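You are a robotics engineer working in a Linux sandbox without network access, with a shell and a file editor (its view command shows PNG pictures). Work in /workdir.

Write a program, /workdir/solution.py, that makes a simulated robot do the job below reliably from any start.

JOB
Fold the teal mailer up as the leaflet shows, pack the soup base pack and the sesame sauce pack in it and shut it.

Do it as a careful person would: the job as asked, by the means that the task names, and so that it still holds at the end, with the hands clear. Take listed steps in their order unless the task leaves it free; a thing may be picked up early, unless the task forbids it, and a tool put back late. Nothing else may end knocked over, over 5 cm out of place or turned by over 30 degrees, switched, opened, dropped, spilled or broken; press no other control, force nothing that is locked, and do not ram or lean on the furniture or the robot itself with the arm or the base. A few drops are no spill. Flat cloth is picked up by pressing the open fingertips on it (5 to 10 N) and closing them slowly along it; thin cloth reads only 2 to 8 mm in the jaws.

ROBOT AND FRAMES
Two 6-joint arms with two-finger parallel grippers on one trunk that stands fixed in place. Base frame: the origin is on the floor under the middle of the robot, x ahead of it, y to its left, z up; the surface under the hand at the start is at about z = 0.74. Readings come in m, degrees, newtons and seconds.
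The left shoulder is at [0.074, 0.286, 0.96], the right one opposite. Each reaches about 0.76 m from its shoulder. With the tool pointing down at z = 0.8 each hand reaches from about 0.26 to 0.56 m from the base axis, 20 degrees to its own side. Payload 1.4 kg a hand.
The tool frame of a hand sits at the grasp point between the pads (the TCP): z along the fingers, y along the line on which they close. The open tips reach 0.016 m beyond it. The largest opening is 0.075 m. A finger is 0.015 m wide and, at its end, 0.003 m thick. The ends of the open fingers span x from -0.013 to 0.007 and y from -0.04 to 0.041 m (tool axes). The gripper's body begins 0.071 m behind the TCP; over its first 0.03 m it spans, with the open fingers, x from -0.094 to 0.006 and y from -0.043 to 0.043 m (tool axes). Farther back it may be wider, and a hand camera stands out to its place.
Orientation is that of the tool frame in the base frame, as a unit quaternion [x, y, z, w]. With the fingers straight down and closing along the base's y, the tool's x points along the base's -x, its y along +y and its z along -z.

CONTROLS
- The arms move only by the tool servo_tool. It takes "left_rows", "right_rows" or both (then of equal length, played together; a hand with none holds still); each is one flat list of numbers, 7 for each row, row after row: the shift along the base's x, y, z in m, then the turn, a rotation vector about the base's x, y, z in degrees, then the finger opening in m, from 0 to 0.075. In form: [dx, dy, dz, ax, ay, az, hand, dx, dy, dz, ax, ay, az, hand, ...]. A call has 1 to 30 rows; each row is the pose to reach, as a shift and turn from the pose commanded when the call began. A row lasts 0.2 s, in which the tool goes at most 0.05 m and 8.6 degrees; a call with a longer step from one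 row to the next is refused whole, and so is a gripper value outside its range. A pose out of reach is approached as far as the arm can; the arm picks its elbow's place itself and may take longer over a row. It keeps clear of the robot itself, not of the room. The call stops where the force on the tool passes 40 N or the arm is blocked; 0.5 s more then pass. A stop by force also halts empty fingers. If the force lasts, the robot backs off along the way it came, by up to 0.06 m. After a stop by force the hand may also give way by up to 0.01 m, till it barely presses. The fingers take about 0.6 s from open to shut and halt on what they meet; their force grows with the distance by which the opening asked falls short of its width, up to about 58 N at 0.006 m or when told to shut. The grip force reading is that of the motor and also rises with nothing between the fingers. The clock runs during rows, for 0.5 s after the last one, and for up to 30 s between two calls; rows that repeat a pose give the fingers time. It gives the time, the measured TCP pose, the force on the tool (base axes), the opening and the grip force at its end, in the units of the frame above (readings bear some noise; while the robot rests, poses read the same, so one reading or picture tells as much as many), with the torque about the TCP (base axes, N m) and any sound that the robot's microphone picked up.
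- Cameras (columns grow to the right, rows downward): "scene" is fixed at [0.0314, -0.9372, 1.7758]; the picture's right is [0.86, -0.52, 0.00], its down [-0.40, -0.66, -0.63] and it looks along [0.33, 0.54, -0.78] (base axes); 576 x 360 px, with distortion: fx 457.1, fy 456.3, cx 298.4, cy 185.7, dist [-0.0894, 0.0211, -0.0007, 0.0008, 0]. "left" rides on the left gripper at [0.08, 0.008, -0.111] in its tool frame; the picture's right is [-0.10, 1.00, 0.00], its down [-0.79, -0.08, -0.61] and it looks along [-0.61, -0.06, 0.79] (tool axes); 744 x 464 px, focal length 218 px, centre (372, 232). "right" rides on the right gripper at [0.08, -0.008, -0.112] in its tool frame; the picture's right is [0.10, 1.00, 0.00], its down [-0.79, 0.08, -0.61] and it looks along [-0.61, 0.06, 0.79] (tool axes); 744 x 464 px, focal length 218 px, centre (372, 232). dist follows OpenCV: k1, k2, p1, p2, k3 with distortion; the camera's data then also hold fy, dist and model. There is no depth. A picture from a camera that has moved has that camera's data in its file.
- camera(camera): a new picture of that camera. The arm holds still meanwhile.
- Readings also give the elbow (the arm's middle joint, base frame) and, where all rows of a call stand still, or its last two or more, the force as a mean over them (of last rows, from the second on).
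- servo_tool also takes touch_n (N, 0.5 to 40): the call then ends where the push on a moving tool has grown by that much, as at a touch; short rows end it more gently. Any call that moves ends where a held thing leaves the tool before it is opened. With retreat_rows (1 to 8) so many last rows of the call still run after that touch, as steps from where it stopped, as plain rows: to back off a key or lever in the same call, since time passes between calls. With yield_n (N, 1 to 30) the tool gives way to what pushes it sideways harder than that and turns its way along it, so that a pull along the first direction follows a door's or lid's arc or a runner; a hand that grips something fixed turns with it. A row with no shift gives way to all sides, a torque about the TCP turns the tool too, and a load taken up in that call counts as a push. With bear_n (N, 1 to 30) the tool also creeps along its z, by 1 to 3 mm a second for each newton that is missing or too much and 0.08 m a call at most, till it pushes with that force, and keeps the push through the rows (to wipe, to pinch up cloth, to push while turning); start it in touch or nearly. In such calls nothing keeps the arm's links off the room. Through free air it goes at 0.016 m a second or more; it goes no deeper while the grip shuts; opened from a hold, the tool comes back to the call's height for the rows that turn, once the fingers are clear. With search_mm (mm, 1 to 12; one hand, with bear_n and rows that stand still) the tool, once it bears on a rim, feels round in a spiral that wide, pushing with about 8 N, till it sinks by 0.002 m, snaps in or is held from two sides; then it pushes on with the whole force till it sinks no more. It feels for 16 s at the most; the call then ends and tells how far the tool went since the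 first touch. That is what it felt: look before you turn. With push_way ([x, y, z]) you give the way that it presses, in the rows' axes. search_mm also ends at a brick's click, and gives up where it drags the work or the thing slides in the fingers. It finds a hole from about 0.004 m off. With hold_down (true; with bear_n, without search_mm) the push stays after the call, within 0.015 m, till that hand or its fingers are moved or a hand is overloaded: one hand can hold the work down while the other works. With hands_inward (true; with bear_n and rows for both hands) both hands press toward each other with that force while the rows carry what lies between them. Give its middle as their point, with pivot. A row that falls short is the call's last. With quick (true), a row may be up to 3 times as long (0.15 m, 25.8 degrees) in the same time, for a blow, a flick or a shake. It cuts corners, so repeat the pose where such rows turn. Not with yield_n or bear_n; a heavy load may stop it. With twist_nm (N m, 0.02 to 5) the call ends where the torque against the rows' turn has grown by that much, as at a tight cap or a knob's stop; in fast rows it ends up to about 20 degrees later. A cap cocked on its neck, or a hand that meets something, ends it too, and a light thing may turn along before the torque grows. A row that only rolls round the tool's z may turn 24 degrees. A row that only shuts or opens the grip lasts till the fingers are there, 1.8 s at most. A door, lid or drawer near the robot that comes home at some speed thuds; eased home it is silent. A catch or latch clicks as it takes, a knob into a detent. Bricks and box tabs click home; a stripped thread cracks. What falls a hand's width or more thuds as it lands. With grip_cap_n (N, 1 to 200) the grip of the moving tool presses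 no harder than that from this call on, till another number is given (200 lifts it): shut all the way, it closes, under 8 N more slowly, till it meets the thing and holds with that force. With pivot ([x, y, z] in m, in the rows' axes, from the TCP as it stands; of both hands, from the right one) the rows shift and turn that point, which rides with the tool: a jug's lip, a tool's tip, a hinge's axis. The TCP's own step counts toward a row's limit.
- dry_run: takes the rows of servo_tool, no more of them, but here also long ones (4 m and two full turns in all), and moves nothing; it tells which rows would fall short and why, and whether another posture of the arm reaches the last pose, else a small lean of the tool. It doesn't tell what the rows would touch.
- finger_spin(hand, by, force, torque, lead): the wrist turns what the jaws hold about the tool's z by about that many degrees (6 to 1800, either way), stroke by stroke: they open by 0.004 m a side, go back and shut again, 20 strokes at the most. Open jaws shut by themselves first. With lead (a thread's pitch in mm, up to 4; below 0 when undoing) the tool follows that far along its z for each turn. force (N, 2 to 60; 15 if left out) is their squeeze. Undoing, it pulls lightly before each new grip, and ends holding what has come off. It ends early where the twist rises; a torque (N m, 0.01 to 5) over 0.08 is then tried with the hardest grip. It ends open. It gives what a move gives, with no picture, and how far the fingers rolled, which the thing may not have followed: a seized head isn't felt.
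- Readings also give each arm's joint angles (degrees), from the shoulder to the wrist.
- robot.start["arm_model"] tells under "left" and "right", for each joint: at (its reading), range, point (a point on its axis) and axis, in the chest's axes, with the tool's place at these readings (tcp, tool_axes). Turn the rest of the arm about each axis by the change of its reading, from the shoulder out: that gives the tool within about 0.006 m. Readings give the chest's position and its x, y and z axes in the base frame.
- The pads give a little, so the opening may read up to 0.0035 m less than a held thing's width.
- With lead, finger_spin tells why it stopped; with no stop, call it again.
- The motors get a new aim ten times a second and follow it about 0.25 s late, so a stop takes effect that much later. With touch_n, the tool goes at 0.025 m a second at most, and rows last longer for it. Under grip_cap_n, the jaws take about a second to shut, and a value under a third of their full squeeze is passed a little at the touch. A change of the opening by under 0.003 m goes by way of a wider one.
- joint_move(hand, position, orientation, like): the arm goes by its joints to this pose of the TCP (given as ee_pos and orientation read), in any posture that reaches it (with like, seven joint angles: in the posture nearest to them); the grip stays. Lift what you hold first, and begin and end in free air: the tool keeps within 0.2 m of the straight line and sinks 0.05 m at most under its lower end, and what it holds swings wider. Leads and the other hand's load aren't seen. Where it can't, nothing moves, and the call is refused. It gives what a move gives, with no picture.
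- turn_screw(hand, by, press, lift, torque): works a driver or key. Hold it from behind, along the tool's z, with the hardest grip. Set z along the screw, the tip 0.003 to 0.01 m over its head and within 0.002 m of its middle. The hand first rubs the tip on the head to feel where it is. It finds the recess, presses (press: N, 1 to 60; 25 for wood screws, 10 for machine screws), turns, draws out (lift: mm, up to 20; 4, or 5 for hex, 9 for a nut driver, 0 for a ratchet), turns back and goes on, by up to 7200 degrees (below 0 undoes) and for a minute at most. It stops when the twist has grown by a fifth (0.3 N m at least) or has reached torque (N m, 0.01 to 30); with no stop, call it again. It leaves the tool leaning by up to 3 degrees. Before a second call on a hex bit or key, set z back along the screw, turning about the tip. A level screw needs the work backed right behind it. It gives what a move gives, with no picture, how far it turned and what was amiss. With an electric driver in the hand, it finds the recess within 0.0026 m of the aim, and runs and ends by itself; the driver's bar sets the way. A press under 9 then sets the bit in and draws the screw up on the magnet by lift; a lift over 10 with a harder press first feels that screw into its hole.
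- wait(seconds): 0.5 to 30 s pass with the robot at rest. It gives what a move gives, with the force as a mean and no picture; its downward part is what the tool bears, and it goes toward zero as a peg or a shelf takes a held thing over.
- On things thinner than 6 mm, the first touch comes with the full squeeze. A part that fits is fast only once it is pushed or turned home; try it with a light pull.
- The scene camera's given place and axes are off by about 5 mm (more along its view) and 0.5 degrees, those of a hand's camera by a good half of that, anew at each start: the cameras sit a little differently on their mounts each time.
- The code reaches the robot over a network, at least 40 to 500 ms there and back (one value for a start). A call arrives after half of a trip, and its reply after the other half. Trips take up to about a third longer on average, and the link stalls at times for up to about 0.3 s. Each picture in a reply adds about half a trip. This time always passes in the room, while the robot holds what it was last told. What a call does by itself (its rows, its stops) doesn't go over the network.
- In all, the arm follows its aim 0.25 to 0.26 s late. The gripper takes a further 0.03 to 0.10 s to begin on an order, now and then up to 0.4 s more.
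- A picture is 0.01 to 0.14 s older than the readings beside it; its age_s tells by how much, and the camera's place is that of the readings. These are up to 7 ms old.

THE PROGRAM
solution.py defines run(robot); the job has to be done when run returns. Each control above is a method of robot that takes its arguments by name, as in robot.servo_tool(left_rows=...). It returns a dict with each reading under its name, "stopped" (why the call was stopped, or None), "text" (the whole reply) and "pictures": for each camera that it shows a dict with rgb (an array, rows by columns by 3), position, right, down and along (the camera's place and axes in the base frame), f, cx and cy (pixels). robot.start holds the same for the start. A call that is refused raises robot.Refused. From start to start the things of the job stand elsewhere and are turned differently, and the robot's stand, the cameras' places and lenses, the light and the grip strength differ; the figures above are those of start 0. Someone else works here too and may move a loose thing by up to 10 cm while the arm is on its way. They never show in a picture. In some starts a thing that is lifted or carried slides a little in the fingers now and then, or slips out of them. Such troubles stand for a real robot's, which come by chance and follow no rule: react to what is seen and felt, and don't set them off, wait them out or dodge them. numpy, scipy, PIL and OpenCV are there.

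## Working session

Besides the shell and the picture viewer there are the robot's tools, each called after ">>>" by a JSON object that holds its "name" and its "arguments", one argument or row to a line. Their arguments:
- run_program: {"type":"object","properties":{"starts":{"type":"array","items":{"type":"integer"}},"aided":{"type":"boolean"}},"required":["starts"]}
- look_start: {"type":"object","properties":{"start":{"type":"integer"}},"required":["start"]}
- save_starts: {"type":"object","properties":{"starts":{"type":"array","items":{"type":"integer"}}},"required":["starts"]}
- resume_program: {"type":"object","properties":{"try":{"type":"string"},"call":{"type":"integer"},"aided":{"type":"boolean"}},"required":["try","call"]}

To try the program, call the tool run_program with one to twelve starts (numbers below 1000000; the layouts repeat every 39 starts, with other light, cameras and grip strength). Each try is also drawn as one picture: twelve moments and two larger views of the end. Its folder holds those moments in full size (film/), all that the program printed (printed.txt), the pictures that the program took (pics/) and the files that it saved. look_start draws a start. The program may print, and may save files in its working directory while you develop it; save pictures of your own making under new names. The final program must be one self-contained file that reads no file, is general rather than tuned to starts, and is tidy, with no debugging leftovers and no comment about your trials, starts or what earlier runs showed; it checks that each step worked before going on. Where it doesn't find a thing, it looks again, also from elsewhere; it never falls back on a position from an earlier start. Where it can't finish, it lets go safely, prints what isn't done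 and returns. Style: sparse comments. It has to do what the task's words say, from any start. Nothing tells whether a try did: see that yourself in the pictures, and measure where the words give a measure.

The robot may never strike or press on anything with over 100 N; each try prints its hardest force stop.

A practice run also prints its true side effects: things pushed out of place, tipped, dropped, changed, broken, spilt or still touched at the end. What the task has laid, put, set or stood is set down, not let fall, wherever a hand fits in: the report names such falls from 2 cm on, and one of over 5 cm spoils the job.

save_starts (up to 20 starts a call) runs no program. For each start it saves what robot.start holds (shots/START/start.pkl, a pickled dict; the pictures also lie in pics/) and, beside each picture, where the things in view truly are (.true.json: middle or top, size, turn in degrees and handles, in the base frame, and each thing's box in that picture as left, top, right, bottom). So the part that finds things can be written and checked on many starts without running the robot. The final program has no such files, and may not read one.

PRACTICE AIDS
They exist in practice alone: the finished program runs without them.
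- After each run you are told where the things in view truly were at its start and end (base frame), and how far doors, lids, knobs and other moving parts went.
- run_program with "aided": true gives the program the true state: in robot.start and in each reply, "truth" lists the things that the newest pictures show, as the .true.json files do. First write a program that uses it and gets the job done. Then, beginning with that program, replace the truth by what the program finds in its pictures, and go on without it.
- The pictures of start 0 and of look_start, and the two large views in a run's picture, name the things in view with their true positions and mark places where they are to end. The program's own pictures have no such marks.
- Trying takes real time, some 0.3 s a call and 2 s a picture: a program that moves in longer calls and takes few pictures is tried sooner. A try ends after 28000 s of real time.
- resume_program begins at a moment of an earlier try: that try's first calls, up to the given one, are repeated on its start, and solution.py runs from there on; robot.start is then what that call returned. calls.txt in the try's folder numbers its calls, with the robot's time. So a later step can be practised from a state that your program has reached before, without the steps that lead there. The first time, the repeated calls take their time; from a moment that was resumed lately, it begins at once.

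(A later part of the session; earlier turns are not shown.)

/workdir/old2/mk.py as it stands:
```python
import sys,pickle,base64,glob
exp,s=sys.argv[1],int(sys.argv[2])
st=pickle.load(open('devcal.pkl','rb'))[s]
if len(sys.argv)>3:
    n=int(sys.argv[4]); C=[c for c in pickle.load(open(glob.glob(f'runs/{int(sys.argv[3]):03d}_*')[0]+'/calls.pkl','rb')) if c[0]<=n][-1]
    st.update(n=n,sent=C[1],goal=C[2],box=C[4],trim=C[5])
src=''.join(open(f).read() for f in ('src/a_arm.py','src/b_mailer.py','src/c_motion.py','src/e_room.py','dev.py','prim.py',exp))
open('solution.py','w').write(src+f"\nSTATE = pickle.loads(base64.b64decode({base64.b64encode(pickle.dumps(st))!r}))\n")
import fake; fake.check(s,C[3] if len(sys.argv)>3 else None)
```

```bash
cd /workdir && ls && wc -l src/*.py && cat src/i_table.py
```

```text
cal.pkl
comp.py
dev.py
devcal.pkl
dry.py
ed.py
fake.py
faults.py
faults2.py
finals
fits.pkl
flat.py
fp.py
gaps.py
half.npy
held.pkl
hits.pkl
kin.py
lay.py
lb
lib.py
lidstat.py
ll
mk.py
mkcal.py
near.py
o1.txt
o2.txt
old
old2
packs.pkl
pics
pk.py
pkt.py
pr.py
prim.py
rl.py
runs
scan.py
shots
show.py
solution.py
src
src0.py
start0
t1.py
tools.py
top.py
tr.py
v
  248 src/a_arm.py
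  117 src/b_mailer.py
  150 src/c_motion.py
  181 src/d_sight.py
  197 src/e_room.py
  169 src/f_eyes.py
  451 src/h_folds.py
  224 src/i_table.py
  161 src/j_job.py
 1898 total


Grasp = namedtuple("Grasp", "hand flip tilt")


def over(z, height, R, opening=0.0, push=0j, down=0.0):
    return tip_at((z.real, z.imag, height), R, opening, (push.real, push.imag, -down))


def nearer_hand(z):
    return "left" if z.imag > 0 else "right"


def taking(pack, grasp, height, opening=0.0):
    """The pose of a hand that takes the pack across its width and leans along it."""
    yaw = pack.yaw + grasp.flip
    place = pack.place - spin(yaw) * np.interp(grasp.tilt, (-22, -10, 20, 42), (-15, 0, 0, 22))
    return over(place, height, rot("z", yaw) @ rot("y", -grasp.tilt) @ DOWN, opening)


class Mover(Folder):
    """Moves the packs and the flat blank about on the table."""

    PARKED, LOW = -350, 48

    def __init__(self, robot):
        super().__init__(robot)
        self.table, self.packs, self.missed = None, {}, []

    def obstacles(self):
        points = [super().obstacles(), *(dots([raised(corners(pack), PACK_SIZE[2])]) for pack in self.packs.values())]
        if self.table:
            rim = Floorplan.cells()[self.table.clear == Floorplan.CELL][::4]
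            points.append(raised(rim, 60))
        return np.concatenate(points)

    def peek(self, z, swing):
        """A view of a table point from well above."""
        hand = nearer_hand(z)
        seat, bearing = flatten(self.arms[hand].seat), self.bearing(hand, z)
        distance, tilt = (np.interp(abs(z - seat), (200, 450, 700), values)
                          for values in ((270, 370, 500), (-12, 0, 25)))
        place = seat + distance * spin(bearing)
        R = rot("z", bearing + swing) @ rot("y", -tilt) @ DOWN
        self.approach(hand, over(complex(max(place.real, 260), place.imag), 200, R, WIDE))
        return self.view(hand)

    def find_packs(self):
        """Searches the table for the packs whose place is not known."""
        for shift in (0, -110, 110):
            lost = [name for name in PACK_IS_YELLOW if name not in self.packs]
            if lost:
                views = self.survey(shift)
                self.table = self.table or Floorplan(views, self.mailer)
            for name in lost:
                pack, whole = find_pack(views, name)
                for swing in (0, 40, -40):
                    if pack and not whole:
                        pack, whole = find_pack([self.peek(pack.place, swing)], name)
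                if whole:
                    self.packs[name] = pack
        if len(self.packs) < len(PACK_IS_YELLOW):
            raise Failed("a pack is nowhere to be seen")

    def bearing(self, hand, z):
        return np.angle(z - flatten(self.arms[hand].seat), deg=True)

    def from_packs(self, but=None):
        return Floorplan.distance(Floorplan.cover(corners(pack) for name, pack in self.packs.items() if name != but))

    def collides(self, hand, pose):
        """Whether hand or arm would meet the folded box or the robot's own plate."""
        arm, above = self.arms[hand], pose._replace(p=pose.p + (0, 0, 15))
        return (self.locked and arm.clearance(above, dots(self.mailer.polygons())) < 4
                or arm.clearance(Pose(*arm.chain(arm.aim(pose))[:2], pose.opening), SHELF_EDGE, -np.inf) < 0)

    def fits(self, hand, pose, from_packs):
        """Whether the hand gets down to this pose clear of box, table, robot, clutter and the other pack."""
        arm, above = self.arms[hand], pose._replace(p=pose.p + (0, 0, 85))
        stretched = arm.aim(pose)[2] < 37
        if stretched or not self.reaches(hand, [pose, above], 3) or self.collides(hand, pose):
            return False
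        body = np.concatenate(arm.parts(pose)[:3])
        tips = pose.p + block((-6, 0, 4), (14, pose.opening / 2 + 7, 12)) @ pose.R.T
        points = np.r_[body, tips]
        z, height = flatten(points), points[:, 2]
        return (body[:, 2].min() > 6 and z[height < 140].real.min() > 170
                and Floorplan.read(self.table.clear, z - 0.45 * height).min() > 8
                and Floorplan.read(from_packs, z[height < 24]).min() > 0)

    def grasps(self, hand, pack, from_packs, tilts=(8, 0, 20, -10, 30, -22, 42, -34)):
        options = (Grasp(hand, flip, tilt) for tilt in tilts for flip in
                   sorted((0, 180), key=lambda flip: abs(wrap(pack.yaw + flip - self.bearing(hand, pack.place)))))
        return (grasp for grasp in sorted(options, key=self.missed.count)
                if self.fits(hand, taking(pack, grasp, 5, WIDE), from_packs))

    def places(self, hand, from_packs):
        """Where the right hand may park a pack, or where the left one may leave it for the right; best first."""
        z, polygons = Floorplan.cells(), [flatten(polygon) for polygon in self.mailer.polygons()]
        margins = [self.table.on_table - 55, self.table.clear - 70, from_packs - 70, z.real - 250]
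        for name in {hand, "right"}:
            margins.append(115 - np.abs(np.abs(z - flatten(self.arms[name].seat)) - 385))
        if hand == "right":
            margins += [Floorplan.distance(Floorplan.cover(polygons)) - 90, self.PARKED - 30 - z.imag]
        else:
            margins.append(Floorplan.distance(Floorplan.cover(polygons[:1])) - 35)
        score = np.minimum(np.min(margins, 0), 25) - 0.05 * np.abs(z - (420 - 450j if hand == "right" else 380))
        for _ in range(6):
            place = z.flat[score.argmax()]
            score[np.abs(z - place) < 25] = -np.inf
            yield from (Pack(place, self.bearing(hand, place) + swing) for swing in (0, 45, -45, 90))

    def pick(self, name, grasp):
        """Looks at the pack from close above, grips it, and lifts it if it is held by its middle."""
        hand, expected = grasp.hand, self.packs.pop(name)
        self.missed.append(grasp)
        self.approach(hand, taking(expected, grasp, 90, WIDE))
        pack, whole = find_pack([self.view(hand)], name)
        if not whole:
            raise Failed(f"the {name} is not where it was")
        if abs(pack.place - expected.place) > 20 or abs(wrap(pack.yaw - expected.yaw, 180)) > 12:
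            self.packs[name] = pack
            raise Failed(f"the {name} lies elsewhere")
        pack = pack._replace(yaw=expected.yaw + wrap(pack.yaw - expected.yaw, 180))
        self.go(hand, taking(pack, grasp, 32, WIDE))
        self.settle(hand)
        self.go(hand, taking(pack, grasp, 5, WIDE), step=10)
        if self.miss(hand)[2] > 10.5:
            raise Failed(f"a finger came down on the {name}")
        self.grip(hand, 0, rest=5, grip_cap_n=12)
        if grasp.tilt < 15 and not 28 < pack_end(self.view(hand), name, pack.place, -spin(pack.yaw + grasp.flip)) < 60:
            raise Failed(f"the {name} has been moved")
        self.carrying = True
        self.carry(hand, taking(pack, grasp, self.LOW))
        self.missed.clear()

    def carry(self, hand, *poses, step=20.0):
        for pose in poses:
            if abs(self.opening(hand) - PACK_SIZE[1]) > 8:
                raise Failed("the pack is not between the fingers")
            self.go(hand, pose, step=step)

    def let_go(self, hand, opening):
        self.carry(hand, self.goal[hand])
        self.carrying = False
        self.grip(hand, opening, grip_cap_n=200)

    def finger(self, hand, z, height, push=0j, down=0.0, camera=0):
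        """The pose of a shut hand that works on the table, its camera to the left (1), right (-1) or its own side."""
        bearing = self.bearing(hand, z)
        lean = np.interp(abs(z - flatten(self.arms[hand].seat)), (400, 550, 680), (0, 24, 51))
        roll = np.clip(-90 * (camera or SIDE[hand]) - np.interp(z.real, (290, 360), (bearing, 0)), -105, 105)
        return over(z, height, rot("z", bearing) @ rot("y", -lean) @ rot("z", roll) @ DOWN, 0.0, push, down)

    def strokes(self, pack):
        """Strokes of a fingertip that would slide the pack toward the arms and into the open, each with its worth."""
        from_packs, table = self.from_packs(), self.table
        space = np.min([table.on_table, table.clear, from_packs + 20, 200 - reach(Floorplan.cells()) / 4], 0)
        for hand, face, slant, gap in product(SIDE, range(4), (0, -20, 20), (26, 14, -15)):
            way, edge = spin(pack.yaw + 90 * face + slant), PACK_SIZE[face % 2] / 2 / cos(slant)
            ends = pack.place + way * (vec(0, 120) - edge - gap)
            aside = (way / spin(self.bearing(hand, pack.place))).imag
            finger = partial(self.finger, hand, camera=round(aside))
            poses = [finger(z, 3, down=3) for z in ends]
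            room = Floorplan.read(space, pack.place + way * vec(0, 30, 60, 90))
            if (room.min() > room[0] - 6 and Floorplan.read(table.clear, ends).min() > 25
                    and Floorplan.read(from_packs, ends).min() > 15 and self.reaches(hand, poses, 0)
                    and not any(self.collides(hand, pose) for pose in poses)):
                stretch = np.abs(ends - flatten(self.arms[hand].seat)).max()
                yield room[-1] + gap / 2 - abs(slant) / 10 - stretch / 100, hand, finger, ends[0], way

    def rake(self, name):
        """Moves a pack that no hand can take where it lies."""
        strokes = sorted(self.strokes(self.packs.pop(name)), key=lambda stroke: -stroke[0])
        if not strokes:
            raise Failed(f"no hand can get at the {name}")
        _, hand, finger, start, way = strokes[0]
        self.approach(hand, backed(finger(start, 40), 60))
        self.go(hand, finger(start, 32))
        self.go(hand, finger(start, 3, down=3), finger(start + 120 * way, 3, 3 * way, 3), step=8)
        self.go(hand, finger(start + 115 * way, 5), backed(finger(start + 115 * way, 40), 50))

    def put_down(self, name, place, grasp):
        hand = grasp.hand
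        self.carry(hand, taking(place, grasp, self.LOW))
        self.carry(hand, taking(place, grasp, 5), step=8)
        self.let_go(hand, WIDE)
        self.go(hand, taking(place, grasp, 90, WIDE))
        pack, whole = find_pack([self.view(hand)], name)
        self.packs[name] = pack if whole else place

    def ferry(self, name):
        """Takes the pack one stage toward the free part of the table on the right."""
        from_packs = self.from_packs(name)
        for hand in sorted(("right", "left"), key=lambda hand: sum(grasp.hand == hand for grasp in self.missed) // 3):
            for grasp in self.grasps(hand, self.packs[name], from_packs):
                for place in self.places(hand, from_packs):
                    for putting in self.grasps(hand, place, from_packs, [grasp.tilt]):
                        self.pick(name, grasp)
                        return self.put_down(name, place, putting)
        self.rake(name)

    def pack_in(self, name, level):
        def inside(x, y, z, pitch=9.0, opening=0.0):
            return self.at((x, y, z), edgewise(1, grasp.tilt, pitch), opening)

        grasp = next(self.grasps("right", self.packs[name], self.from_packs(name), (8, 0, 20)), None)
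        if not grasp:
            return self.ferry(name)
        self.pick(name, grasp)
        self.carry("right", inside(220, -25, self.LOW, 0), inside(160, -20, 80), inside(0, -13, 78))
        self.carry("right", inside(0, 3, 11 + PACK_SIZE[2] * level), step=8)
        self.let_go("right", 62)
        self.go("right", inside(0, -13, 75, opening=62), inside(0, -30, 100, opening=62))

    def shove(self, track):
        hand = nearer_hand(track.mean())
        finger, ways = partial(self.finger, hand), np.gradient(track) / np.abs(np.gradient(track))
        self.approach(hand, finger(track[0], 35))
        self.go(hand, *(finger(track[0], height) for height in (6, 4, 2)), finger(track[0], 0, down=2), step=8)
        self.go(hand, *(finger(z, 0, 2 * way, 2) for z, way in zip(track[1:], ways[1:])), step=11)
        short = np.clip(-(flatten(self.miss(hand)) / ways[-1]).real, 0, 15)
        self.go(hand, finger(track[-1] + short * ways[-1], 0, 2 * ways[-1], 2), step=8, rest=2)
        self.go(hand, finger(track[-1] - 6 * ways[-1], 1), finger(track[-1] - 6 * ways[-1], 60))
```

```bash
cd /workdir && cat faults2.py && cat src/j_job.py && cat mk.py
```

```text
def main(b):
    b.prepare(); b.clear()
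    soup, ses = PACK_IS_YELLOW
    g = next(b.grasps('right', b.packs[ses], b.from_packs(ses)))
    b.k = 20; b.pick(ses, g); P = b.packs[soup]
    side = max((1j, -1j), key=lambda k: min(Floorplan.read(m, P.place + 62*k*spin(P.yaw)) for m in (b.table.on_table, b.table.clear)))
    place = Pack(P.place + 61*side*spin(P.yaw), P.yaw)
    g2 = next(b.grasps('right', place, np.full(Floorplan.SHAPE, 999.), [g.tilt]))
    b.carry('right', taking(place, g2, 48)); b.carry('right', taking(place, g2, 5), step=8); b.let_go('right', 58); b.rise('right', 80)
    b.packs.clear(); b.k = 21
    for _ in range(2): b.find_packs(); b.ferry(soup)
    say('END', true_state(b.robot.truth)[1])
    raise Quit


class Job(Mover):
    """The steps in their order, each repeated until the pictures show that it is done."""

    # Good places for the mailer: at first turned so that the arms face its front and back, later its sides.
    SLANTED, SQUARE = (375 - 22j, -134), (405 - 45j, -94)

    def __init__(self, robot):
        super().__init__(robot)
        self.packed, self.undone = [], ""

    def back_off(self):
        """Lets go of what the hands press or pinch, and draws them back."""
        self.carrying = False
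        for name in SIDE:
            try:
                p, R, opening = self.goal[name][:3]
                self.go(name, Pose(p, R, opening), Pose(p, R, min(WIDE, self.opening(name) + 30)),
                        rest=3, grip_cap_n=200)
                self.go(name, backed(self.goal[name], 70))
            except (Failed, self.robot.Refused):
                continue

    def until(self, what, done, action, check=None, tries=5):
        self.undone = what
        for _ in range(tries):
            for part in filter(None, (action, check)) if not done() else ():
                try:
                    part()
                except (Failed, self.robot.Refused) as trouble:
                    print(f"Trying to {what}: {trouble}")
                    self.back_off()
        if not done():
            raise Failed("it did not work in several tries")

    def find_mailer(self):
        self.mailer, share = find_blank(self.survey(self.random.uniform(-60, 60)))
        if share < 0.4:
            raise Failed("no flat blank is in sight")
        self.calibrate()

    def shove_blank(self, place):
        """The first push of a plan that takes the flat blank to a place. Returns whether there is one."""
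        start, goal = ((z, spin(yaw)) for z, yaw in (self.mailer.place(), place))
        for z, e, (shifts, turns, track) in Shoves(self.table, map(corners, self.packs.values())).search(start, goal):
            self.shove(z + e * track)
            self.mailer = self.mailer.placed(z + e * shifts[-1], np.angle(e * turns[-1], deg=True))
            return True
        return False

    def unparked(self):
        return [name for name in PACK_IS_YELLOW if name not in self.packs or self.packs[name].place.imag > self.PARKED]

    def park_pack(self):
        self.find_packs()
        for name in sorted(self.unparked(), key=lambda name: abs(self.packs[name].place + 300j))[:1]:
            self.ferry(name)

    def better_place(self, fold, ideal):
        return Rehearsal(self, fold, ideal).better_place(self.mailer.place())

    def fold(self, what, fold, ideal, done, ranges):
        """One fold of the mailer, which is first moved if the hands cannot do it where it is."""
        def action():
            place = self.mailer["lid"] < 20 and self.better_place(fold, ideal)
            if place and self.mailer["front"] > 45:
                self.drag(*place)
                self.look_all(ranges)
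            elif place and self.shove_blank(place):
                return
            fold(self)

        self.until(what, done, action, partial(self.look_all, ranges))

    def look_all(self, ranges):
        walls = (80, 95) if self.locked else (0, 100)
        self.look(dict(back=walls, front=walls, **ranges))
        self.mailer.update({name + MARK[s]: fold for s in self.locked for name, fold in ROLLED.items()})

    def past(self, angle, *names):
        return lambda: all(self.mailer[name] > angle for name in names)

    def pack(self, name):
        def action():
            self.find_packs()
            self.pack_in(name, len(self.packed))

        def done():
            pack, whole = find_pack(self.views, name, CARD + PACK_SIZE[2] * len(self.packed))
            if whole and abs(pack.place - self.mailer.place()[0]) < 35:
                self.packs[name] = pack
                return True

        self.until(f"put the {name} in", done, action, partial(self.look_all, {}), 8)
        self.packed.append(name)

    def prepare(self):
        self.until("find the mailer", lambda: self.rounds, self.find_mailer, partial(self.look, {}, 1), 3)

    def clear(self):
        self.until("set the packs aside", lambda: not self.unparked(), self.park_pack, tries=16)

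    def bring(self):
        arrived = []

        def action():
            place = self.better_place(Folder.raise_front, self.SLANTED)
            if not place or not self.shove_blank(place):
                arrived.append(place)

        self.look({}, 1)
        self.until("bring the blank between the arms", lambda: arrived, action, partial(self.look, {}, 1), 30)

    def tune(self):
        self.until("calibrate the arms", lambda: self.rounds[1:], self.calibrate, partial(self.look, {}), 3)

    def front(self):
        self.fold("raise the front wall", Folder.raise_front, self.SLANTED, self.past(45, "front"), {})

    def crease(self):
        self.fold("crease the front wall", Folder.crease_front, self.SLANTED, self.past(72, "front"), {})

    def back(self):
        self.fold("raise the back wall", Folder.raise_back, self.SLANTED, self.past(58, "back"), {})

    def ears(self, s):
        ears = dict.fromkeys(("front ear" + MARK[s], "back ear" + MARK[s]), (0, 110))
        self.fold("fold the ears in", partial(Folder.fold_ears, s=s), self.SQUARE, self.past(65, *ears), ears)

    def side(self, s):
        self.fold("roll the side walls over", partial(Folder.roll_side, s=s), self.SQUARE, lambda: s in self.locked,
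                  {name + MARK[s]: (0, 100) for name in ("outer", "top", "inner")})

    def tuck(self):
        self.fold("bend the tuck flap", Folder.bend_tuck, self.SQUARE, self.past(60, "tuck"), dict(tuck=(0, 110)))

    def wing(self, s):
        wing = {"wing" + MARK[s]: (0, 120)}
        self.fold("bend the wings", partial(Folder.bend_wing, s=s), self.SQUARE, self.past(83, *wing), wing)

    def shut(self):
        self.fold("shut the lid", Folder.shut_lid, self.SQUARE, self.past(84, "lid"), dict(lid=(0, 92), tuck=(0, 110)))

    def steps(self):
        return [self.prepare, self.clear, self.bring, self.tune, self.front, self.crease, self.back,
                *(partial(step, s) for step in (self.ears, self.side) for s in MARK),
                *(partial(self.pack, name) for name in PACK_IS_YELLOW), self.tuck,
                *(partial(self.wing, s) for s in MARK), self.shut]


def run(robot):
    job = Job(robot)
    try:
        for step in job.steps():
            step()
    except (Failed, robot.Refused) as trouble:
        job.back_off()
        print(f"Not done: could not {job.undone} ({trouble}); the steps after that are left undone too.")
    else:
        print("The mailer is folded, packed and shut.")
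"""mk.py [key=value ...] [from=RUN:CALL] [x=file] | final"""
import sys,glob,pickle,zlib,base64
src=''.join(open(f).read() for f in sorted(glob.glob('src/*.py')))
if sys.argv[1:]!=['final']:
    opt=dict(a.split('=') for a in sys.argv[1:]); state='{}'
    if 'from' in opt:
        r,n=opt.pop('from').split(':'); d=glob.glob(f'runs/{r}*')[0] if '_' not in r else 'runs/'+r.replace('_','_start')
        S=[s for s in pickle.load(open(d+'/calls.pkl','rb'))['snaps'] if pickle.loads(s)['n']==int(n)][0]
        state=f"pickle.loads(zlib.decompress(base64.b64decode({base64.b64encode(zlib.compress(S))!r})))"; print(d,n)
    extra=open(opt.pop('x')).read() if 'x' in opt else ''
    src+=open('dev.py').read()+extra+f"\nOPT = { {k:int(v) for k,v in opt.items()} }\nSTATE = {state}\n"
open('solution.py','w').write(src); exec(compile(src,'solution.py','exec'),{})
```

```bash
cd /workdir && cp -r src /tmp/src_086 && python3 mk.py x=faults2.py
```

```text
(no output)
```

>>> {"name": "run_program", "arguments": {
  "starts": [292,331,287,288,295,300],
  "aided": true
}}

```text
start 292: the program ran to its end; ended at 264 s after 179 calls; force stops 4, the hardest at 40 N; side effects: none; picture: runs/086_start292/film.png
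truly, at the start (base frame, m): teal mailer middle [0.492, -0.311, 0.741], turned -108.0 degrees; soup base pack middle [0.402, -0.041, 0.748], turned 55.0 degrees; teal mailer inside top [0.495, -0.312, 0.743], turned -108.0 degrees; sesame sauce pack middle [0.688, 0.005, 0.748], turned -2.0 degrees; teal mailer right inner wall middle [0.436, -0.485, 0.741], turned to -0.0 degrees (shut 90.0, open 0.0); teal mailer right wall top middle [0.446, -0.455, 0.741], turned to -0.0 degrees (shut 90.0, open 0.0); teal mailer right front ear middle [0.383, -0.389, 0.741], turned to -0.0 degrees (shut 90.0, open 0.0); teal mailer right outer wall middle [0.456, -0.424, 0.741], turned to -0.0 degrees (shut 90.0, open 0.0); teal mailer right back ear middle [0.535, -0.438, 0.741], turned to 0.0 degrees (shut 90.0, open 0.0); teal mailer front wall middle [0.415, -0.287, 0.741], turned to 0.0 degrees (shut 90.0, open 0.0); red t-shirt middle [0.54, -0.858, 0.766], its own corners (two of the hem, then the upper outer ends) [[0.485, -0.881, 0.746], [0.511, -0.834, 0.742], [0.55, -0.892, 0.741], [0.539, -0.712, 0.747]], the middle of its top edge [0.58, -0.82, 0.742], 20% lying open
truly, at the end (base frame, m): teal mailer middle [0.492, -0.311, 0.741], turned -108.0 degrees; soup base pack middle [0.409, -0.624, 0.748], turned -44.0 degrees; teal mailer inside top [0.495, -0.312, 0.743], turned -108.0 degrees; sesame sauce pack middle [0.688, 0.005, 0.748], turned -2.0 degrees; teal mailer right front ear middle [0.383, -0.389, 0.741], turned to -0.0 degrees (shut 90.0, open 0.0); teal mailer front wall middle [0.415, -0.287, 0.741], turned to 0.0 degrees (shut 90.0, open 0.0); teal mailer right outer wall middle [0.456, -0.424, 0.741], turned to -0.0 degrees (shut 90.0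, open 0.0); teal mailer right wall top middle [0.446, -0.455, 0.741], turned to -0.0 degrees (shut 90.0, open 0.0); teal mailer right inner wall middle [0.436, -0.485, 0.741], turned to -0.0 degrees (shut 90.0, open 0.0); teal mailer right back ear middle [0.535, -0.438, 0.741], turned to 0.0 degrees (shut 90.0, open 0.0); teal mailer left front ear middle [0.449, -0.185, 0.741], turned to -0.0 degrees (shut 90.0, open 0.0); teal mailer back wall middle [0.569, -0.336, 0.741], turned to -0.0 degrees (shut 90.0, open 0.0); teal mailer left outer wall middle [0.528, -0.199, 0.741], turned to -0.0 degrees (shut 90.0, open 0.0); teal mailer left wall top middle [0.538, -0.168, 0.741], turned to -0.0 degrees (shut 90.0, open 0.0); teal mailer right lid wing middle [0.615, -0.454, 0.741], turned to 0.0 degrees (shut 90.0, open 0.0); teal mailer left back ear middle [0.6, -0.233, 0.741], turned to 0.0 degrees (shut 90.0, open 0.0)
truly, parts that move: teal mailer right inner wall turns from 90 (shut) to 0 (open) degrees: -0 at the start, -0 to -0 on the way, -0 at the end; teal mailer right wall top turns from 90 (shut) to 0 (open) degrees: -0 at the start, -0 to -0 on the way, -0 at the end; teal mailer right front ear turns from 90 (shut) to 0 (open) degrees: -0 at the start, -0 to -0 on the way, -0 at the end; teal mailer right outer wall turns from 90 (shut) to 0 (open) degrees: -0 at the start, -0 to -0 on the way, -0 at the end; teal mailer right back ear turns from 90 (shut) to 0 (open) degrees: 0 at the start, 0 to 0 on the way, 0 at the end; teal mailer front wall turns from 90 (shut) to 0 (open) degrees: 0 at the start, 0 to 0 on the way, 0 at the end; teal mailer left front ear turns from 90 (shut) to 0 (open) degrees: -0 at the start, -0 to -0 on the way, -0 at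 the end; teal mailer left outer wall turns from 90 (shut) to 0 (open) degrees: -0 at the start, -0 to -0 on the way, -0 at the end

start 331: the program ran to its end; ended at 338 s after 192 calls; force stops 3, the hardest at 40 N; side effects: none; picture: runs/086_start331/film.png
truly, at the start (base frame, m): teal mailer middle [0.492, -0.311, 0.741], turned -108.0 degrees; soup base pack middle [0.402, -0.041, 0.748], turned 55.0 degrees; teal mailer inside top [0.495, -0.312, 0.743], turned -108.0 degrees; sesame sauce pack middle [0.688, 0.005, 0.748], turned -2.0 degrees; teal mailer right front ear middle [0.383, -0.389, 0.741], turned to -0.0 degrees (shut 90.0, open 0.0); teal mailer front wall middle [0.415, -0.287, 0.741], turned to 0.0 degrees (shut 90.0, open 0.0); teal mailer right outer wall middle [0.456, -0.424, 0.741], turned to -0.0 degrees (shut 90.0, open 0.0); teal mailer right wall top middle [0.446, -0.455, 0.741], turned to -0.0 degrees (shut 90.0, open 0.0); teal mailer right inner wall middle [0.436, -0.485, 0.741], turned to -0.0 degrees (shut 90.0, open 0.0); teal mailer left front ear middle [0.449, -0.185, 0.741], turned to -0.0 degrees (shut 90.0, open 0.0); teal mailer right back ear middle [0.535, -0.438, 0.741], turned to 0.0 degrees (shut 90.0, open 0.0); teal mailer back wall middle [0.569, -0.336, 0.741], turned to -0.0 degrees (shut 90.0, open 0.0); teal mailer left outer wall middle [0.528, -0.199, 0.741], turned to -0.0 degrees (shut 90.0, open 0.0); teal mailer left wall top middle [0.538, -0.168, 0.741], turned to -0.0 degrees (shut 90.0, open 0.0); teal mailer left back ear middle [0.6, -0.233, 0.741], turned to 0.0 degrees (shut 90.0, open 0.0); teal mailer right lid wing middle [0.615, -0.454, 0.741], turned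 to 0.0 degrees (shut 90.0, open 0.0)
truly, at the end (base frame, m): teal mailer middle [0.492, -0.311, 0.741], turned -108.0 degrees; soup base pack middle [0.452, -0.695, 0.748], turned -46.0 degrees; teal mailer inside top [0.495, -0.312, 0.743], turned -108.0 degrees; sesame sauce pack middle [0.466, -0.59, 0.748], turned -33.0 degrees; teal mailer right inner wall middle [0.436, -0.485, 0.741], turned to -0.0 degrees (shut 90.0, open 0.0); teal mailer right wall top middle [0.446, -0.455, 0.741], turned to -0.0 degrees (shut 90.0, open 0.0); teal mailer right outer wall middle [0.456, -0.424, 0.741], turned to -0.0 degrees (shut 90.0, open 0.0); teal mailer right back ear middle [0.535, -0.438, 0.741], turned to 0.0 degrees (shut 90.0, open 0.0); red t-shirt middle [0.54, -0.858, 0.766], its own corners (two of the hem, then the upper outer ends) [[0.485, -0.881, 0.746], [0.511, -0.834, 0.742], [0.55, -0.892, 0.741], [0.539, -0.712, 0.747]], the middle of its top edge [0.58, -0.82, 0.742], 20% lying open; teal mailer right front ear middle [0.383, -0.389, 0.741], turned to -0.0 degrees (shut 90.0, open 0.0); teal mailer right lid wing middle [0.615, -0.454, 0.741], turned to 0.0 degrees (shut 90.0, open 0.0); teal mailer back wall middle [0.569, -0.336, 0.741], turned to -0.0 degrees (shut 90.0, open 0.0); teal mailer front wall middle [0.415, -0.287, 0.741], turned to 0.0 degrees (shut 90.0, open 0.0); teal mailer lid middle [0.644, -0.36, 0.741], turned to -0.0 degrees (shut 90.0, open 0.0); teal mailer tuck flap middle [0.717, -0.383, 0.741], turned to -0.0 degrees (shut 90.0, open 0.0); teal mailer left back ear middle [0.6, -0.233, 0.741], turned to 0.0 degrees (shut 90.0, open 0.0)
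truly, parts that move: teal mailer right front ear turns from 90 (shut) to 0 (open) degrees: -0 at the start, -0 to -0 on the way, -0 at the end; teal mailer front wall turns from 90 (shut) to 0 (open) degrees: 0 at the start, 0 to 0 on the way, 0 at the end; teal mailer right outer wall turns from 90 (shut) to 0 (open) degrees: -0 at the start, -0 to -0 on the way, -0 at the end; teal mailer right wall top turns from 90 (shut) to 0 (open) degrees: -0 at the start, -0 to -0 on the way, -0 at the end; teal mailer right inner wall turns from 90 (shut) to 0 (open) degrees: -0 at the start, -0 to -0 on the way, -0 at the end; teal mailer left front ear turns from 90 (shut) to 0 (open) degrees: -0 at the start, -0 to -0 on the way, -0 at the end; teal mailer right back ear turns from 90 (shut) to 0 (open) degrees: 0 at the start, 0 to 0 on the way, 0 at the end; teal mailer back wall turns from 90 (shut) to 0 (open) degrees: -0 at the start, -0 to -0 on the way, -0 at the end

start 287: the program ran to its end; ended at 338 s after 217 calls; force stops 0; side effects: none; picture: runs/086_start287/film.png
truly, at the start (base frame, m): teal mailer middle [0.342, -0.126, 0.741], turned -67.0 degrees; soup base pack middle [0.349, 0.14, 0.748], turned -9.0 degrees; teal mailer inside top [0.345, -0.124, 0.743], turned -67.0 degrees; sesame sauce pack middle [0.649, 0.102, 0.748], turned 94.0 degrees; teal mailer left inner wall middle [0.271, 0.042, 0.741], turned to -0.0 degrees (shut 90.0, open 0.0); teal mailer left wall top middle [0.283, 0.013, 0.741], turned to -0.0 degrees (shut 90.0, open 0.0); teal mailer left back ear middle [0.373, 0.004, 0.741], turned to 0.0 degrees (shut 90.0, open 0.0); teal mailer left outer wall middle [0.296, -0.017, 0.741],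 turned to -0.0 degrees (shut 90.0, open 0.0); teal mailer front wall middle [0.267, -0.157, 0.741], turned to 0.0 degrees (shut 90.0, open 0.0); teal mailer left lid wing middle [0.451, 0.027, 0.741], turned to 0.0 degrees (shut 90.0, open 0.0); teal mailer right front ear middle [0.31, -0.256, 0.741], turned to -0.0 degrees (shut 90.0, open 0.0); teal mailer right outer wall middle [0.387, -0.235, 0.741], turned to -0.0 degrees (shut 90.0, open 0.0); teal mailer left front ear middle [0.227, -0.058, 0.741], turned to -0.0 degrees (shut 90.0, open 0.0); teal mailer right wall top middle [0.4, -0.265, 0.741], turned to -0.0 degrees (shut 90.0, open 0.0); teal mailer back wall middle [0.416, -0.094, 0.741], turned to -0.0 degrees (shut 90.0, open 0.0); teal mailer right back ear middle [0.457, -0.194, 0.741], turned to 0.0 degrees (shut 90.0, open 0.0)
truly, at the end (base frame, m): teal mailer middle [0.335, -0.107, 0.742], turned -71.0 degrees; soup base pack middle [0.407, -0.507, 0.748], turned 149.0 degrees; teal mailer inside top [0.338, -0.106, 0.743], turned -71.0 degrees; sesame sauce pack middle [0.376, -0.37, 0.748], turned 130.0 degrees; teal mailer right inner wall middle [0.393, -0.28, 0.742], turned to -0.0 degrees (shut 90.0, open 0.0); red t-shirt middle [0.44, -0.758, 0.766], its own corners (two of the hem, then the upper outer ends) [[0.385, -0.781, 0.746], [0.411, -0.734, 0.742], [0.45, -0.792, 0.741], [0.439, -0.612, 0.747]], the middle of its top edge [0.48, -0.72, 0.742], 20% lying open; teal mailer right wall top middle [0.383, -0.25, 0.742], turned to -0.0 degrees (shut 90.0, open 0.0); teal mailer right outer wall middle [0.372, -0.219, 0.742], turned to 0.0 degrees (shut 90.0, open 0.0); teal mailer right front ear middle [0.294, -0.234, 0.742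], turned to 0.0 degrees (shut 90.0, open 0.0); teal mailer right back ear middle [0.444, -0.183, 0.742], turned to 0.0 degrees (shut 90.0, open 0.0); teal mailer left inner wall middle [0.276, 0.066, 0.742], turned to -0.0 degrees (shut 90.0, open 0.0); teal mailer right lid wing middle [0.518, -0.149, 0.742], turned to 0.0 degrees (shut 90.0, open 0.0); teal mailer left wall top middle [0.286, 0.036, 0.742], turned to -0.0 degrees (shut 90.0, open 0.0); teal mailer front wall middle [0.258, -0.133, 0.741], turned to 0.0 degrees (shut 90.0, open 0.0); teal mailer left back ear middle [0.376, 0.02, 0.742], turned to 0.0 degrees (shut 90.0, open 0.0); teal mailer left outer wall middle [0.297, 0.005, 0.742], turned to 0.0 degrees (shut 90.0, open 0.0)
truly, parts that move: teal mailer left inner wall turns from 90 (shut) to 0 (open) degrees: -0 at the start, -0 to -0 on the way, -0 at the end; teal mailer left wall top turns from 90 (shut) to 0 (open) degrees: -0 at the start, -0 to -0 on the way, -0 at the end; teal mailer left back ear turns from 90 (shut) to 0 (open) degrees: 0 at the start, 0 to 0 on the way, 0 at the end; teal mailer left outer wall turns from 90 (shut) to 0 (open) degrees: -0 at the start, -0 to -0 on the way, 0 at the end; teal mailer front wall turns from 90 (shut) to 0 (open) degrees: 0 at the start, 0 to 0 on the way, 0 at the end; teal mailer left lid wing turns from 90 (shut) to 0 (open) degrees: 0 at the start, -0.1 to 0 on the way, 0 at the end; teal mailer right front ear turns from 90 (shut) to 0 (open) degrees: -0 at the start, -0 to -0 on the way, 0 at the end; teal mailer right outer wall turns from 90 (shut) to 0 (open) degrees: -0 at the start, -0 to -0 on the way, 0 at the end

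start 288: the program ran to its end; ended at 251 s after 187 calls; force stops 0; side effects: none; picture: runs/086_start288/film.png
truly, at the start (base frame, m): teal mailer middle [0.532, -0.122, 0.741], turned 142.0 degrees; soup base pack middle [0.653, 0.161, 0.748], turned 113.0 degrees; teal mailer inside top [0.53, -0.126, 0.743], turned 142.0 degrees; sesame sauce pack middle [0.493, 0.174, 0.748], turned 97.0 degrees; teal mailer right lid wing middle [0.356, -0.189, 0.741], turned to 0.0 degrees (shut 90.0, open 0.0); teal mailer right back ear middle [0.398, -0.12, 0.741], turned to 0.0 degrees (shut 90.0, open 0.0); teal mailer lid middle [0.434, -0.249, 0.741], turned to -0.0 degrees (shut 90.0, open 0.0); teal mailer back wall middle [0.483, -0.187, 0.741], turned to -0.0 degrees (shut 90.0, open 0.0); teal mailer tuck flap middle [0.388, -0.309, 0.741], turned to -0.0 degrees (shut 90.0, open 0.0); teal mailer right outer wall middle [0.439, -0.05, 0.741], turned to -0.0 degrees (shut 90.0, open 0.0); teal mailer right wall top middle [0.413, -0.03, 0.741], turned to -0.0 degrees (shut 90.0, open 0.0); teal mailer right inner wall middle [0.387, -0.011, 0.741], turned to -0.0 degrees (shut 90.0, open 0.0); teal mailer left lid wing middle [0.512, -0.31, 0.741], turned to 0.0 degrees (shut 90.0, open 0.0); teal mailer left back ear middle [0.569, -0.251, 0.741], turned to 0.0 degrees (shut 90.0, open 0.0); teal mailer right front ear middle [0.496, 0.006, 0.741], turned to -0.0 degrees (shut 90.0, open 0.0); teal mailer front wall middle [0.581, -0.058, 0.741], turned to 0.0 degrees (shut 90.0, open 0.0)
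truly, at the end (base frame, m): teal mailer middle [0.537, -0.127, 0.742], turned 142.0 degrees; soup base pack middle [0.354, -0.569, 0.748], turned 137.0 degrees; teal mailer inside top [0.534, -0.13, 0.743], turned 142.0 degrees; sesame sauce pack middle [0.396, -0.525, 0.748], turned 138.0 degrees; teal mailer tuck flap middle [0.392, -0.314, 0.742], turned to -0.0 degrees (shut 90.0, open 0.0); teal mailer lid middle [0.438, -0.254, 0.742], turned to 0.0 degrees (shut 90.0, open 0.0); teal mailer right lid wing middle [0.36, -0.194, 0.742], turned to -0.0 degrees (shut 90.0, open 0.0); teal mailer left lid wing middle [0.516, -0.314, 0.742], turned to 0.0 degrees (shut 90.0, open 0.0); teal mailer back wall middle [0.487, -0.191, 0.742], turned to -0.0 degrees (shut 90.0, open 0.0); teal mailer right back ear middle [0.403, -0.124, 0.742], turned to 0.0 degrees (shut 90.0, open 0.0); teal mailer left back ear middle [0.573, -0.256, 0.742], turned to 0.0 degrees (shut 90.0, open 0.0); red t-shirt middle [0.49, -0.708, 0.766], its own corners (two of the hem, then the upper outer ends) [[0.435, -0.731, 0.746], [0.461, -0.684, 0.742], [0.5, -0.742, 0.741], [0.489, -0.562, 0.747]], the middle of its top edge [0.53, -0.67, 0.742], 20% lying open; teal mailer right outer wall middle [0.443, -0.055, 0.742], turned to -0.0 degrees (shut 90.0, open 0.0); teal mailer right wall top middle [0.418, -0.035, 0.742], turned to -0.0 degrees (shut 90.0, open 0.0); teal mailer left outer wall middle [0.63, -0.199, 0.742], turned to 0.0 degrees (shut 90.0, open 0.0); teal mailer right inner wall middle [0.392, -0.015, 0.741], turned to 0.0 degrees (shut 90.0, open 0.0)
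truly, parts that move: teal mailer right lid wing turns from 90 (shut) to 0 (open) degrees: 0 at the start, 0 to 0 on the way, -0 at the end; teal mailer right back ear turns from 90 (shut) to 0 (open) degrees: 0 at the start, 0 to 0 on the way, 0 at the end; teal mailer lid turns from 90 (shut) to 0 (open) degrees: -0 at the start, -0 to -0 on the way, 0 at the end; teal mailer back wall turns from 90 (shut) to 0 (open) degrees: -0 at the start, -0.1 to -0 on the way, -0 at the end; teal mailer tuck flap turns from 90 (shut) to 0 (open) degrees: -0 at the start, -0 to -0 on the way, -0 at the end; teal mailer right outer wall turns from 90 (shut) to 0 (open) degrees: -0 at the start, -0 to -0 on the way, -0 at the end; teal mailer right wall top turns from 90 (shut) to 0 (open) degrees: -0 at the start, -0.1 to -0 on the way, -0 at the end; teal mailer right inner wall turns from 90 (shut) to 0 (open) degrees: -0 at the start, -0 to -0 on the way, 0 at the end

start 295: the program ran to its end; ended at 363 s after 210 calls; force stops 0; side effects: none; picture: runs/086_start295/film.png
truly, at the start (base frame, m): teal mailer middle [0.383, -0.143, 0.741], turned -102.0 degrees; soup base pack middle [0.399, 0.137, 0.748], turned -157.0 degrees; teal mailer inside top [0.387, -0.144, 0.743], turned -102.0 degrees; sesame sauce pack middle [0.575, 0.073, 0.748], turned -116.0 degrees; teal mailer right outer wall middle [0.358, -0.259, 0.741], turned to -0.0 degrees (shut 90.0, open 0.0); teal mailer right front ear middle [0.282, -0.232, 0.741], turned to -0.0 degrees (shut 90.0, open 0.0); teal mailer front wall middle [0.304, -0.126, 0.741], turned to 0.0 degrees (shut 90.0, open 0.0); teal mailer right wall top middle [0.351, -0.291, 0.741], turned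 to -0.0 degrees (shut 90.0, open 0.0); teal mailer right back ear middle [0.438, -0.265, 0.741], turned to 0.0 degrees (shut 90.0, open 0.0); teal mailer back wall middle [0.462, -0.16, 0.741], turned to -0.0 degrees (shut 90.0, open 0.0); teal mailer right inner wall middle [0.344, -0.322, 0.741], turned to -0.0 degrees (shut 90.0, open 0.0); teal mailer left front ear middle [0.327, -0.021, 0.741], turned to -0.0 degrees (shut 90.0, open 0.0); teal mailer left outer wall middle [0.407, -0.028, 0.741], turned to -0.0 degrees (shut 90.0, open 0.0); teal mailer right lid wing middle [0.519, -0.273, 0.741], turned to 0.0 degrees (shut 90.0, open 0.0); teal mailer lid middle [0.54, -0.177, 0.741], turned to -0.0 degrees (shut 90.0, open 0.0); teal mailer left back ear middle [0.483, -0.055, 0.741], turned to 0.0 degrees (shut 90.0, open 0.0)
truly, at the end (base frame, m): teal mailer middle [0.383, -0.143, 0.741], turned -102.0 degrees; soup base pack middle [0.375, -0.519, 0.748], turned 145.0 degrees; teal mailer inside top [0.387, -0.144, 0.743], turned -102.0 degrees; sesame sauce pack middle [0.43, -0.415, 0.748], turned 154.0 degrees; teal mailer right inner wall middle [0.344, -0.322, 0.741], turned to -0.0 degrees (shut 90.0, open 0.0); teal mailer right wall top middle [0.351, -0.291, 0.741], turned to -0.0 degrees (shut 90.0, open 0.0); red t-shirt middle [0.44, -0.758, 0.766], its own corners (two of the hem, then the upper outer ends) [[0.385, -0.781, 0.746], [0.411, -0.734, 0.742], [0.45, -0.792, 0.741], [0.439, -0.612, 0.747]], the middle of its top edge [0.48, -0.72, 0.742], 20% lying open; teal mailer right outer wall middle [0.358, -0.259, 0.741], turned to -0.0 degrees (shut 90.0, open 0.0); teal mailer right back ear middle [0.438, -0.265, 0.741], turned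 to 0.0 degrees (shut 90.0, open 0.0); teal mailer right lid wing middle [0.519, -0.273, 0.741], turned to 0.0 degrees (shut 90.0, open 0.0); teal mailer right front ear middle [0.282, -0.232, 0.741], turned to -0.0 degrees (shut 90.0, open 0.0); teal mailer back wall middle [0.462, -0.16, 0.741], turned to -0.0 degrees (shut 90.0, open 0.0); teal mailer lid middle [0.54, -0.177, 0.741], turned to -0.0 degrees (shut 90.0, open 0.0); teal mailer front wall middle [0.304, -0.126, 0.741], turned to 0.0 degrees (shut 90.0, open 0.0); teal mailer left inner wall middle [0.421, 0.036, 0.741], turned to -0.0 degrees (shut 90.0, open 0.0); teal mailer tuck flap middle [0.614, -0.193, 0.741], turned to -0.0 degrees (shut 90.0, open 0.0)
truly, parts that move: teal mailer right outer wall turns from 90 (shut) to 0 (open) degrees: -0 at the start, -0 to -0 on the way, -0 at the end; teal mailer right front ear turns from 90 (shut) to 0 (open) degrees: -0 at the start, -0 to -0 on the way, -0 at the end; teal mailer front wall turns from 90 (shut) to 0 (open) degrees: 0 at the start, 0 to 0 on the way, 0 at the end; teal mailer right wall top turns from 90 (shut) to 0 (open) degrees: -0 at the start, -0 to -0 on the way, -0 at the end; teal mailer right back ear turns from 90 (shut) to 0 (open) degrees: 0 at the start, 0 to 0 on the way, 0 at the end; teal mailer back wall turns from 90 (shut) to 0 (open) degrees: -0 at the start, -0 to -0 on the way, -0 at the end; teal mailer right inner wall turns from 90 (shut) to 0 (open) degrees: -0 at the start, -0 to -0 on the way, -0 at the end; teal mailer left front ear turns from 90 (shut) to 0 (open) degrees: -0 at the start, -0 to -0 on the way, -0 at the end

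start 300: the program ran to its end; ended at 272 s after 184 calls; force stops 0; side effects: none; picture: runs/086_start300/film.png
truly, at the start (base frame, m): teal mailer middle [0.445, -0.275, 0.741], turned -93.0 degrees; soup base pack middle [0.353, 0.014, 0.748], turned 18.0 degrees; teal mailer inside top [0.449, -0.275, 0.743], turned -93.0 degrees; sesame sauce pack middle [0.55, 0.011, 0.748], turned 158.0 degrees; teal mailer front wall middle [0.364, -0.271, 0.741], turned to 0.0 degrees (shut 90.0, open 0.0); teal mailer right front ear middle [0.36, -0.378, 0.741], turned to -0.0 degrees (shut 90.0, open 0.0); teal mailer left front ear middle [0.37, -0.164, 0.741], turned to -0.0 degrees (shut 90.0, open 0.0); teal mailer right outer wall middle [0.439, -0.393, 0.741], turned to -0.0 degrees (shut 90.0, open 0.0); teal mailer right wall top middle [0.437, -0.425, 0.741], turned to -0.0 degrees (shut 90.0, open 0.0); teal mailer right inner wall middle [0.436, -0.457, 0.741], turned to -0.0 degrees (shut 90.0, open 0.0); teal mailer left outer wall middle [0.45, -0.157, 0.741], turned to -0.0 degrees (shut 90.0, open 0.0); teal mailer back wall middle [0.526, -0.279, 0.741], turned to -0.0 degrees (shut 90.0, open 0.0); teal mailer right back ear middle [0.519, -0.386, 0.741], turned to 0.0 degrees (shut 90.0, open 0.0); teal mailer left wall top middle [0.452, -0.124, 0.741], turned to -0.0 degrees (shut 90.0, open 0.0); teal mailer left inner wall middle [0.453, -0.092, 0.741], turned to -0.0 degrees (shut 90.0, open 0.0); teal mailer left back ear middle [0.529, -0.171, 0.741], turned to 0.0 degrees (shut 90.0, open 0.0)
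truly, at the end (base frame, m): teal mailer middle [0.447, -0.257, 0.742], turned -96.0 degrees; soup base pack middle [0.324, -0.613, 0.748], turned -50.0 degrees; teal mailer inside top [0.451, -0.257, 0.743], turned -96.0 degrees; sesame sauce pack middle [0.38, -0.512, 0.748], turned 96.0 degrees; teal mailer right inner wall middle [0.428, -0.439, 0.742], turned to -0.0 degrees (shut 90.0, open 0.0); teal mailer right wall top middle [0.431, -0.407, 0.742], turned to -0.0 degrees (shut 90.0, open 0.0); teal mailer right front ear middle [0.356, -0.355, 0.742], turned to 0.0 degrees (shut 90.0, open 0.0); teal mailer right outer wall middle [0.434, -0.374, 0.742], turned to 0.0 degrees (shut 90.0, open 0.0); red t-shirt middle [0.441, -0.858, 0.766], its own corners (two of the hem, then the upper outer ends) [[0.386, -0.881, 0.746], [0.411, -0.834, 0.742], [0.45, -0.892, 0.741], [0.439, -0.712, 0.747]], the middle of its top edge [0.48, -0.82, 0.742], 20% lying open; teal mailer right back ear middle [0.515, -0.372, 0.742], turned to 0.0 degrees (shut 90.0, open 0.0); teal mailer right lid wing middle [0.596, -0.372, 0.742], turned to 0.0 degrees (shut 90.0, open 0.0); teal mailer front wall middle [0.367, -0.248, 0.741], turned to 0.0 degrees (shut 90.0, open 0.0); teal mailer back wall middle [0.528, -0.265, 0.742], turned to -0.0 degrees (shut 90.0, open 0.0)
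truly, parts that move: teal mailer front wall turns from 90 (shut) to 0 (open) degrees: 0 at the start, 0 to 0 on the way, 0 at the end; teal mailer right front ear turns from 90 (shut) to 0 (open) degrees: -0 at the start, -0 to -0 on the way, 0 at the end; teal mailer left front ear turns from 90 (shut) to 0 (open) degrees: -0 at the start, -0 to -0 on the way, 0 at the end; teal mailer right outer wall turns from 90 (shut) to 0 (open) degrees: -0 at the start, -0 to -0 on the way, 0 at the end; teal mailer right wall top turns from 90 (shut) to 0 (open) degrees: -0 at the start, -0 to -0 on the way, -0 at the end; teal mailer right inner wall turns from 90 (shut) to 0 (open) degrees: -0 at the start, -0 to -0 on the way, -0 at the end; teal mailer left outer wall turns from 90 (shut) to 0 (open) degrees: -0 at the start, -0 to -0 on the way, 0 at the end; teal mailer back wall turns from 90 (shut) to 0 (open) degrees: -0 at the start, -0 to -0 on the way, -0 at the end
```

```bash
cd /workdir; for s in 292 331 287 288 295 300; do echo == $s; cut -c1-200 runs/086_start$s/printed.txt | head -50; done; cat tr.py
```

```text
== 292
== 331
== 287
== 288
== 295
== 300
"""tr.py RUN START FROM TO: trace of calls in the box frame"""
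from src0 import *
r,s,a,b=map(int,sys.argv[1:5])
def short(k): return ''.join(w[0] for w in k.split()) + k[-1] if ' ' in k else k[0] + k[-1] if k[-1] in '+-' else k[:2]
f=lambda v:','.join(f'{x:.0f}' for x in v); last={}
for c in calls(r,s):
    if a<=c['n']<=b:
        B,o=Mailer(c['mailer']).frame(); out=[]; T=dict(c['truth'][0])
        for h in c['hands']:
            G,P=Pose(*c['goal'][h]),Pose(*c['pose'][h]); tip=lambda P:B.T@(P.p+P.R@TIP-o)
            out.append(f"{h[0]}({f(tip(P))}) m({f(tip(P)-tip(G))}) F({f(B.T@c['reply'][h+'_wrist_force'])}) o{P.opening:.0f}")
        if 'x' in T and c['gauge']:
            z=c['gauge'][0]+c['gauge'][1]*complex(T['x'],T['y']); d=B.T@(vec(z.real,z.imag,0)-o); T.update(x=d[0],y=d[1],yaw=wrap(T['yaw']+np.angle(c['gauge'][1],deg=True)-c['mailer']['yaw']))
        ch={k:v for k,v in T.items() if abs(v-last.get(k,0))>1.8}; last.update(ch)
        print(c['n'],c['at'][0].split(':')[0][:7],*out,'|',*[f'{short(k)}={v:.0f}' for k,v in ch.items()],c['truth'][1] if len(sys.argv)>5 else '')
```

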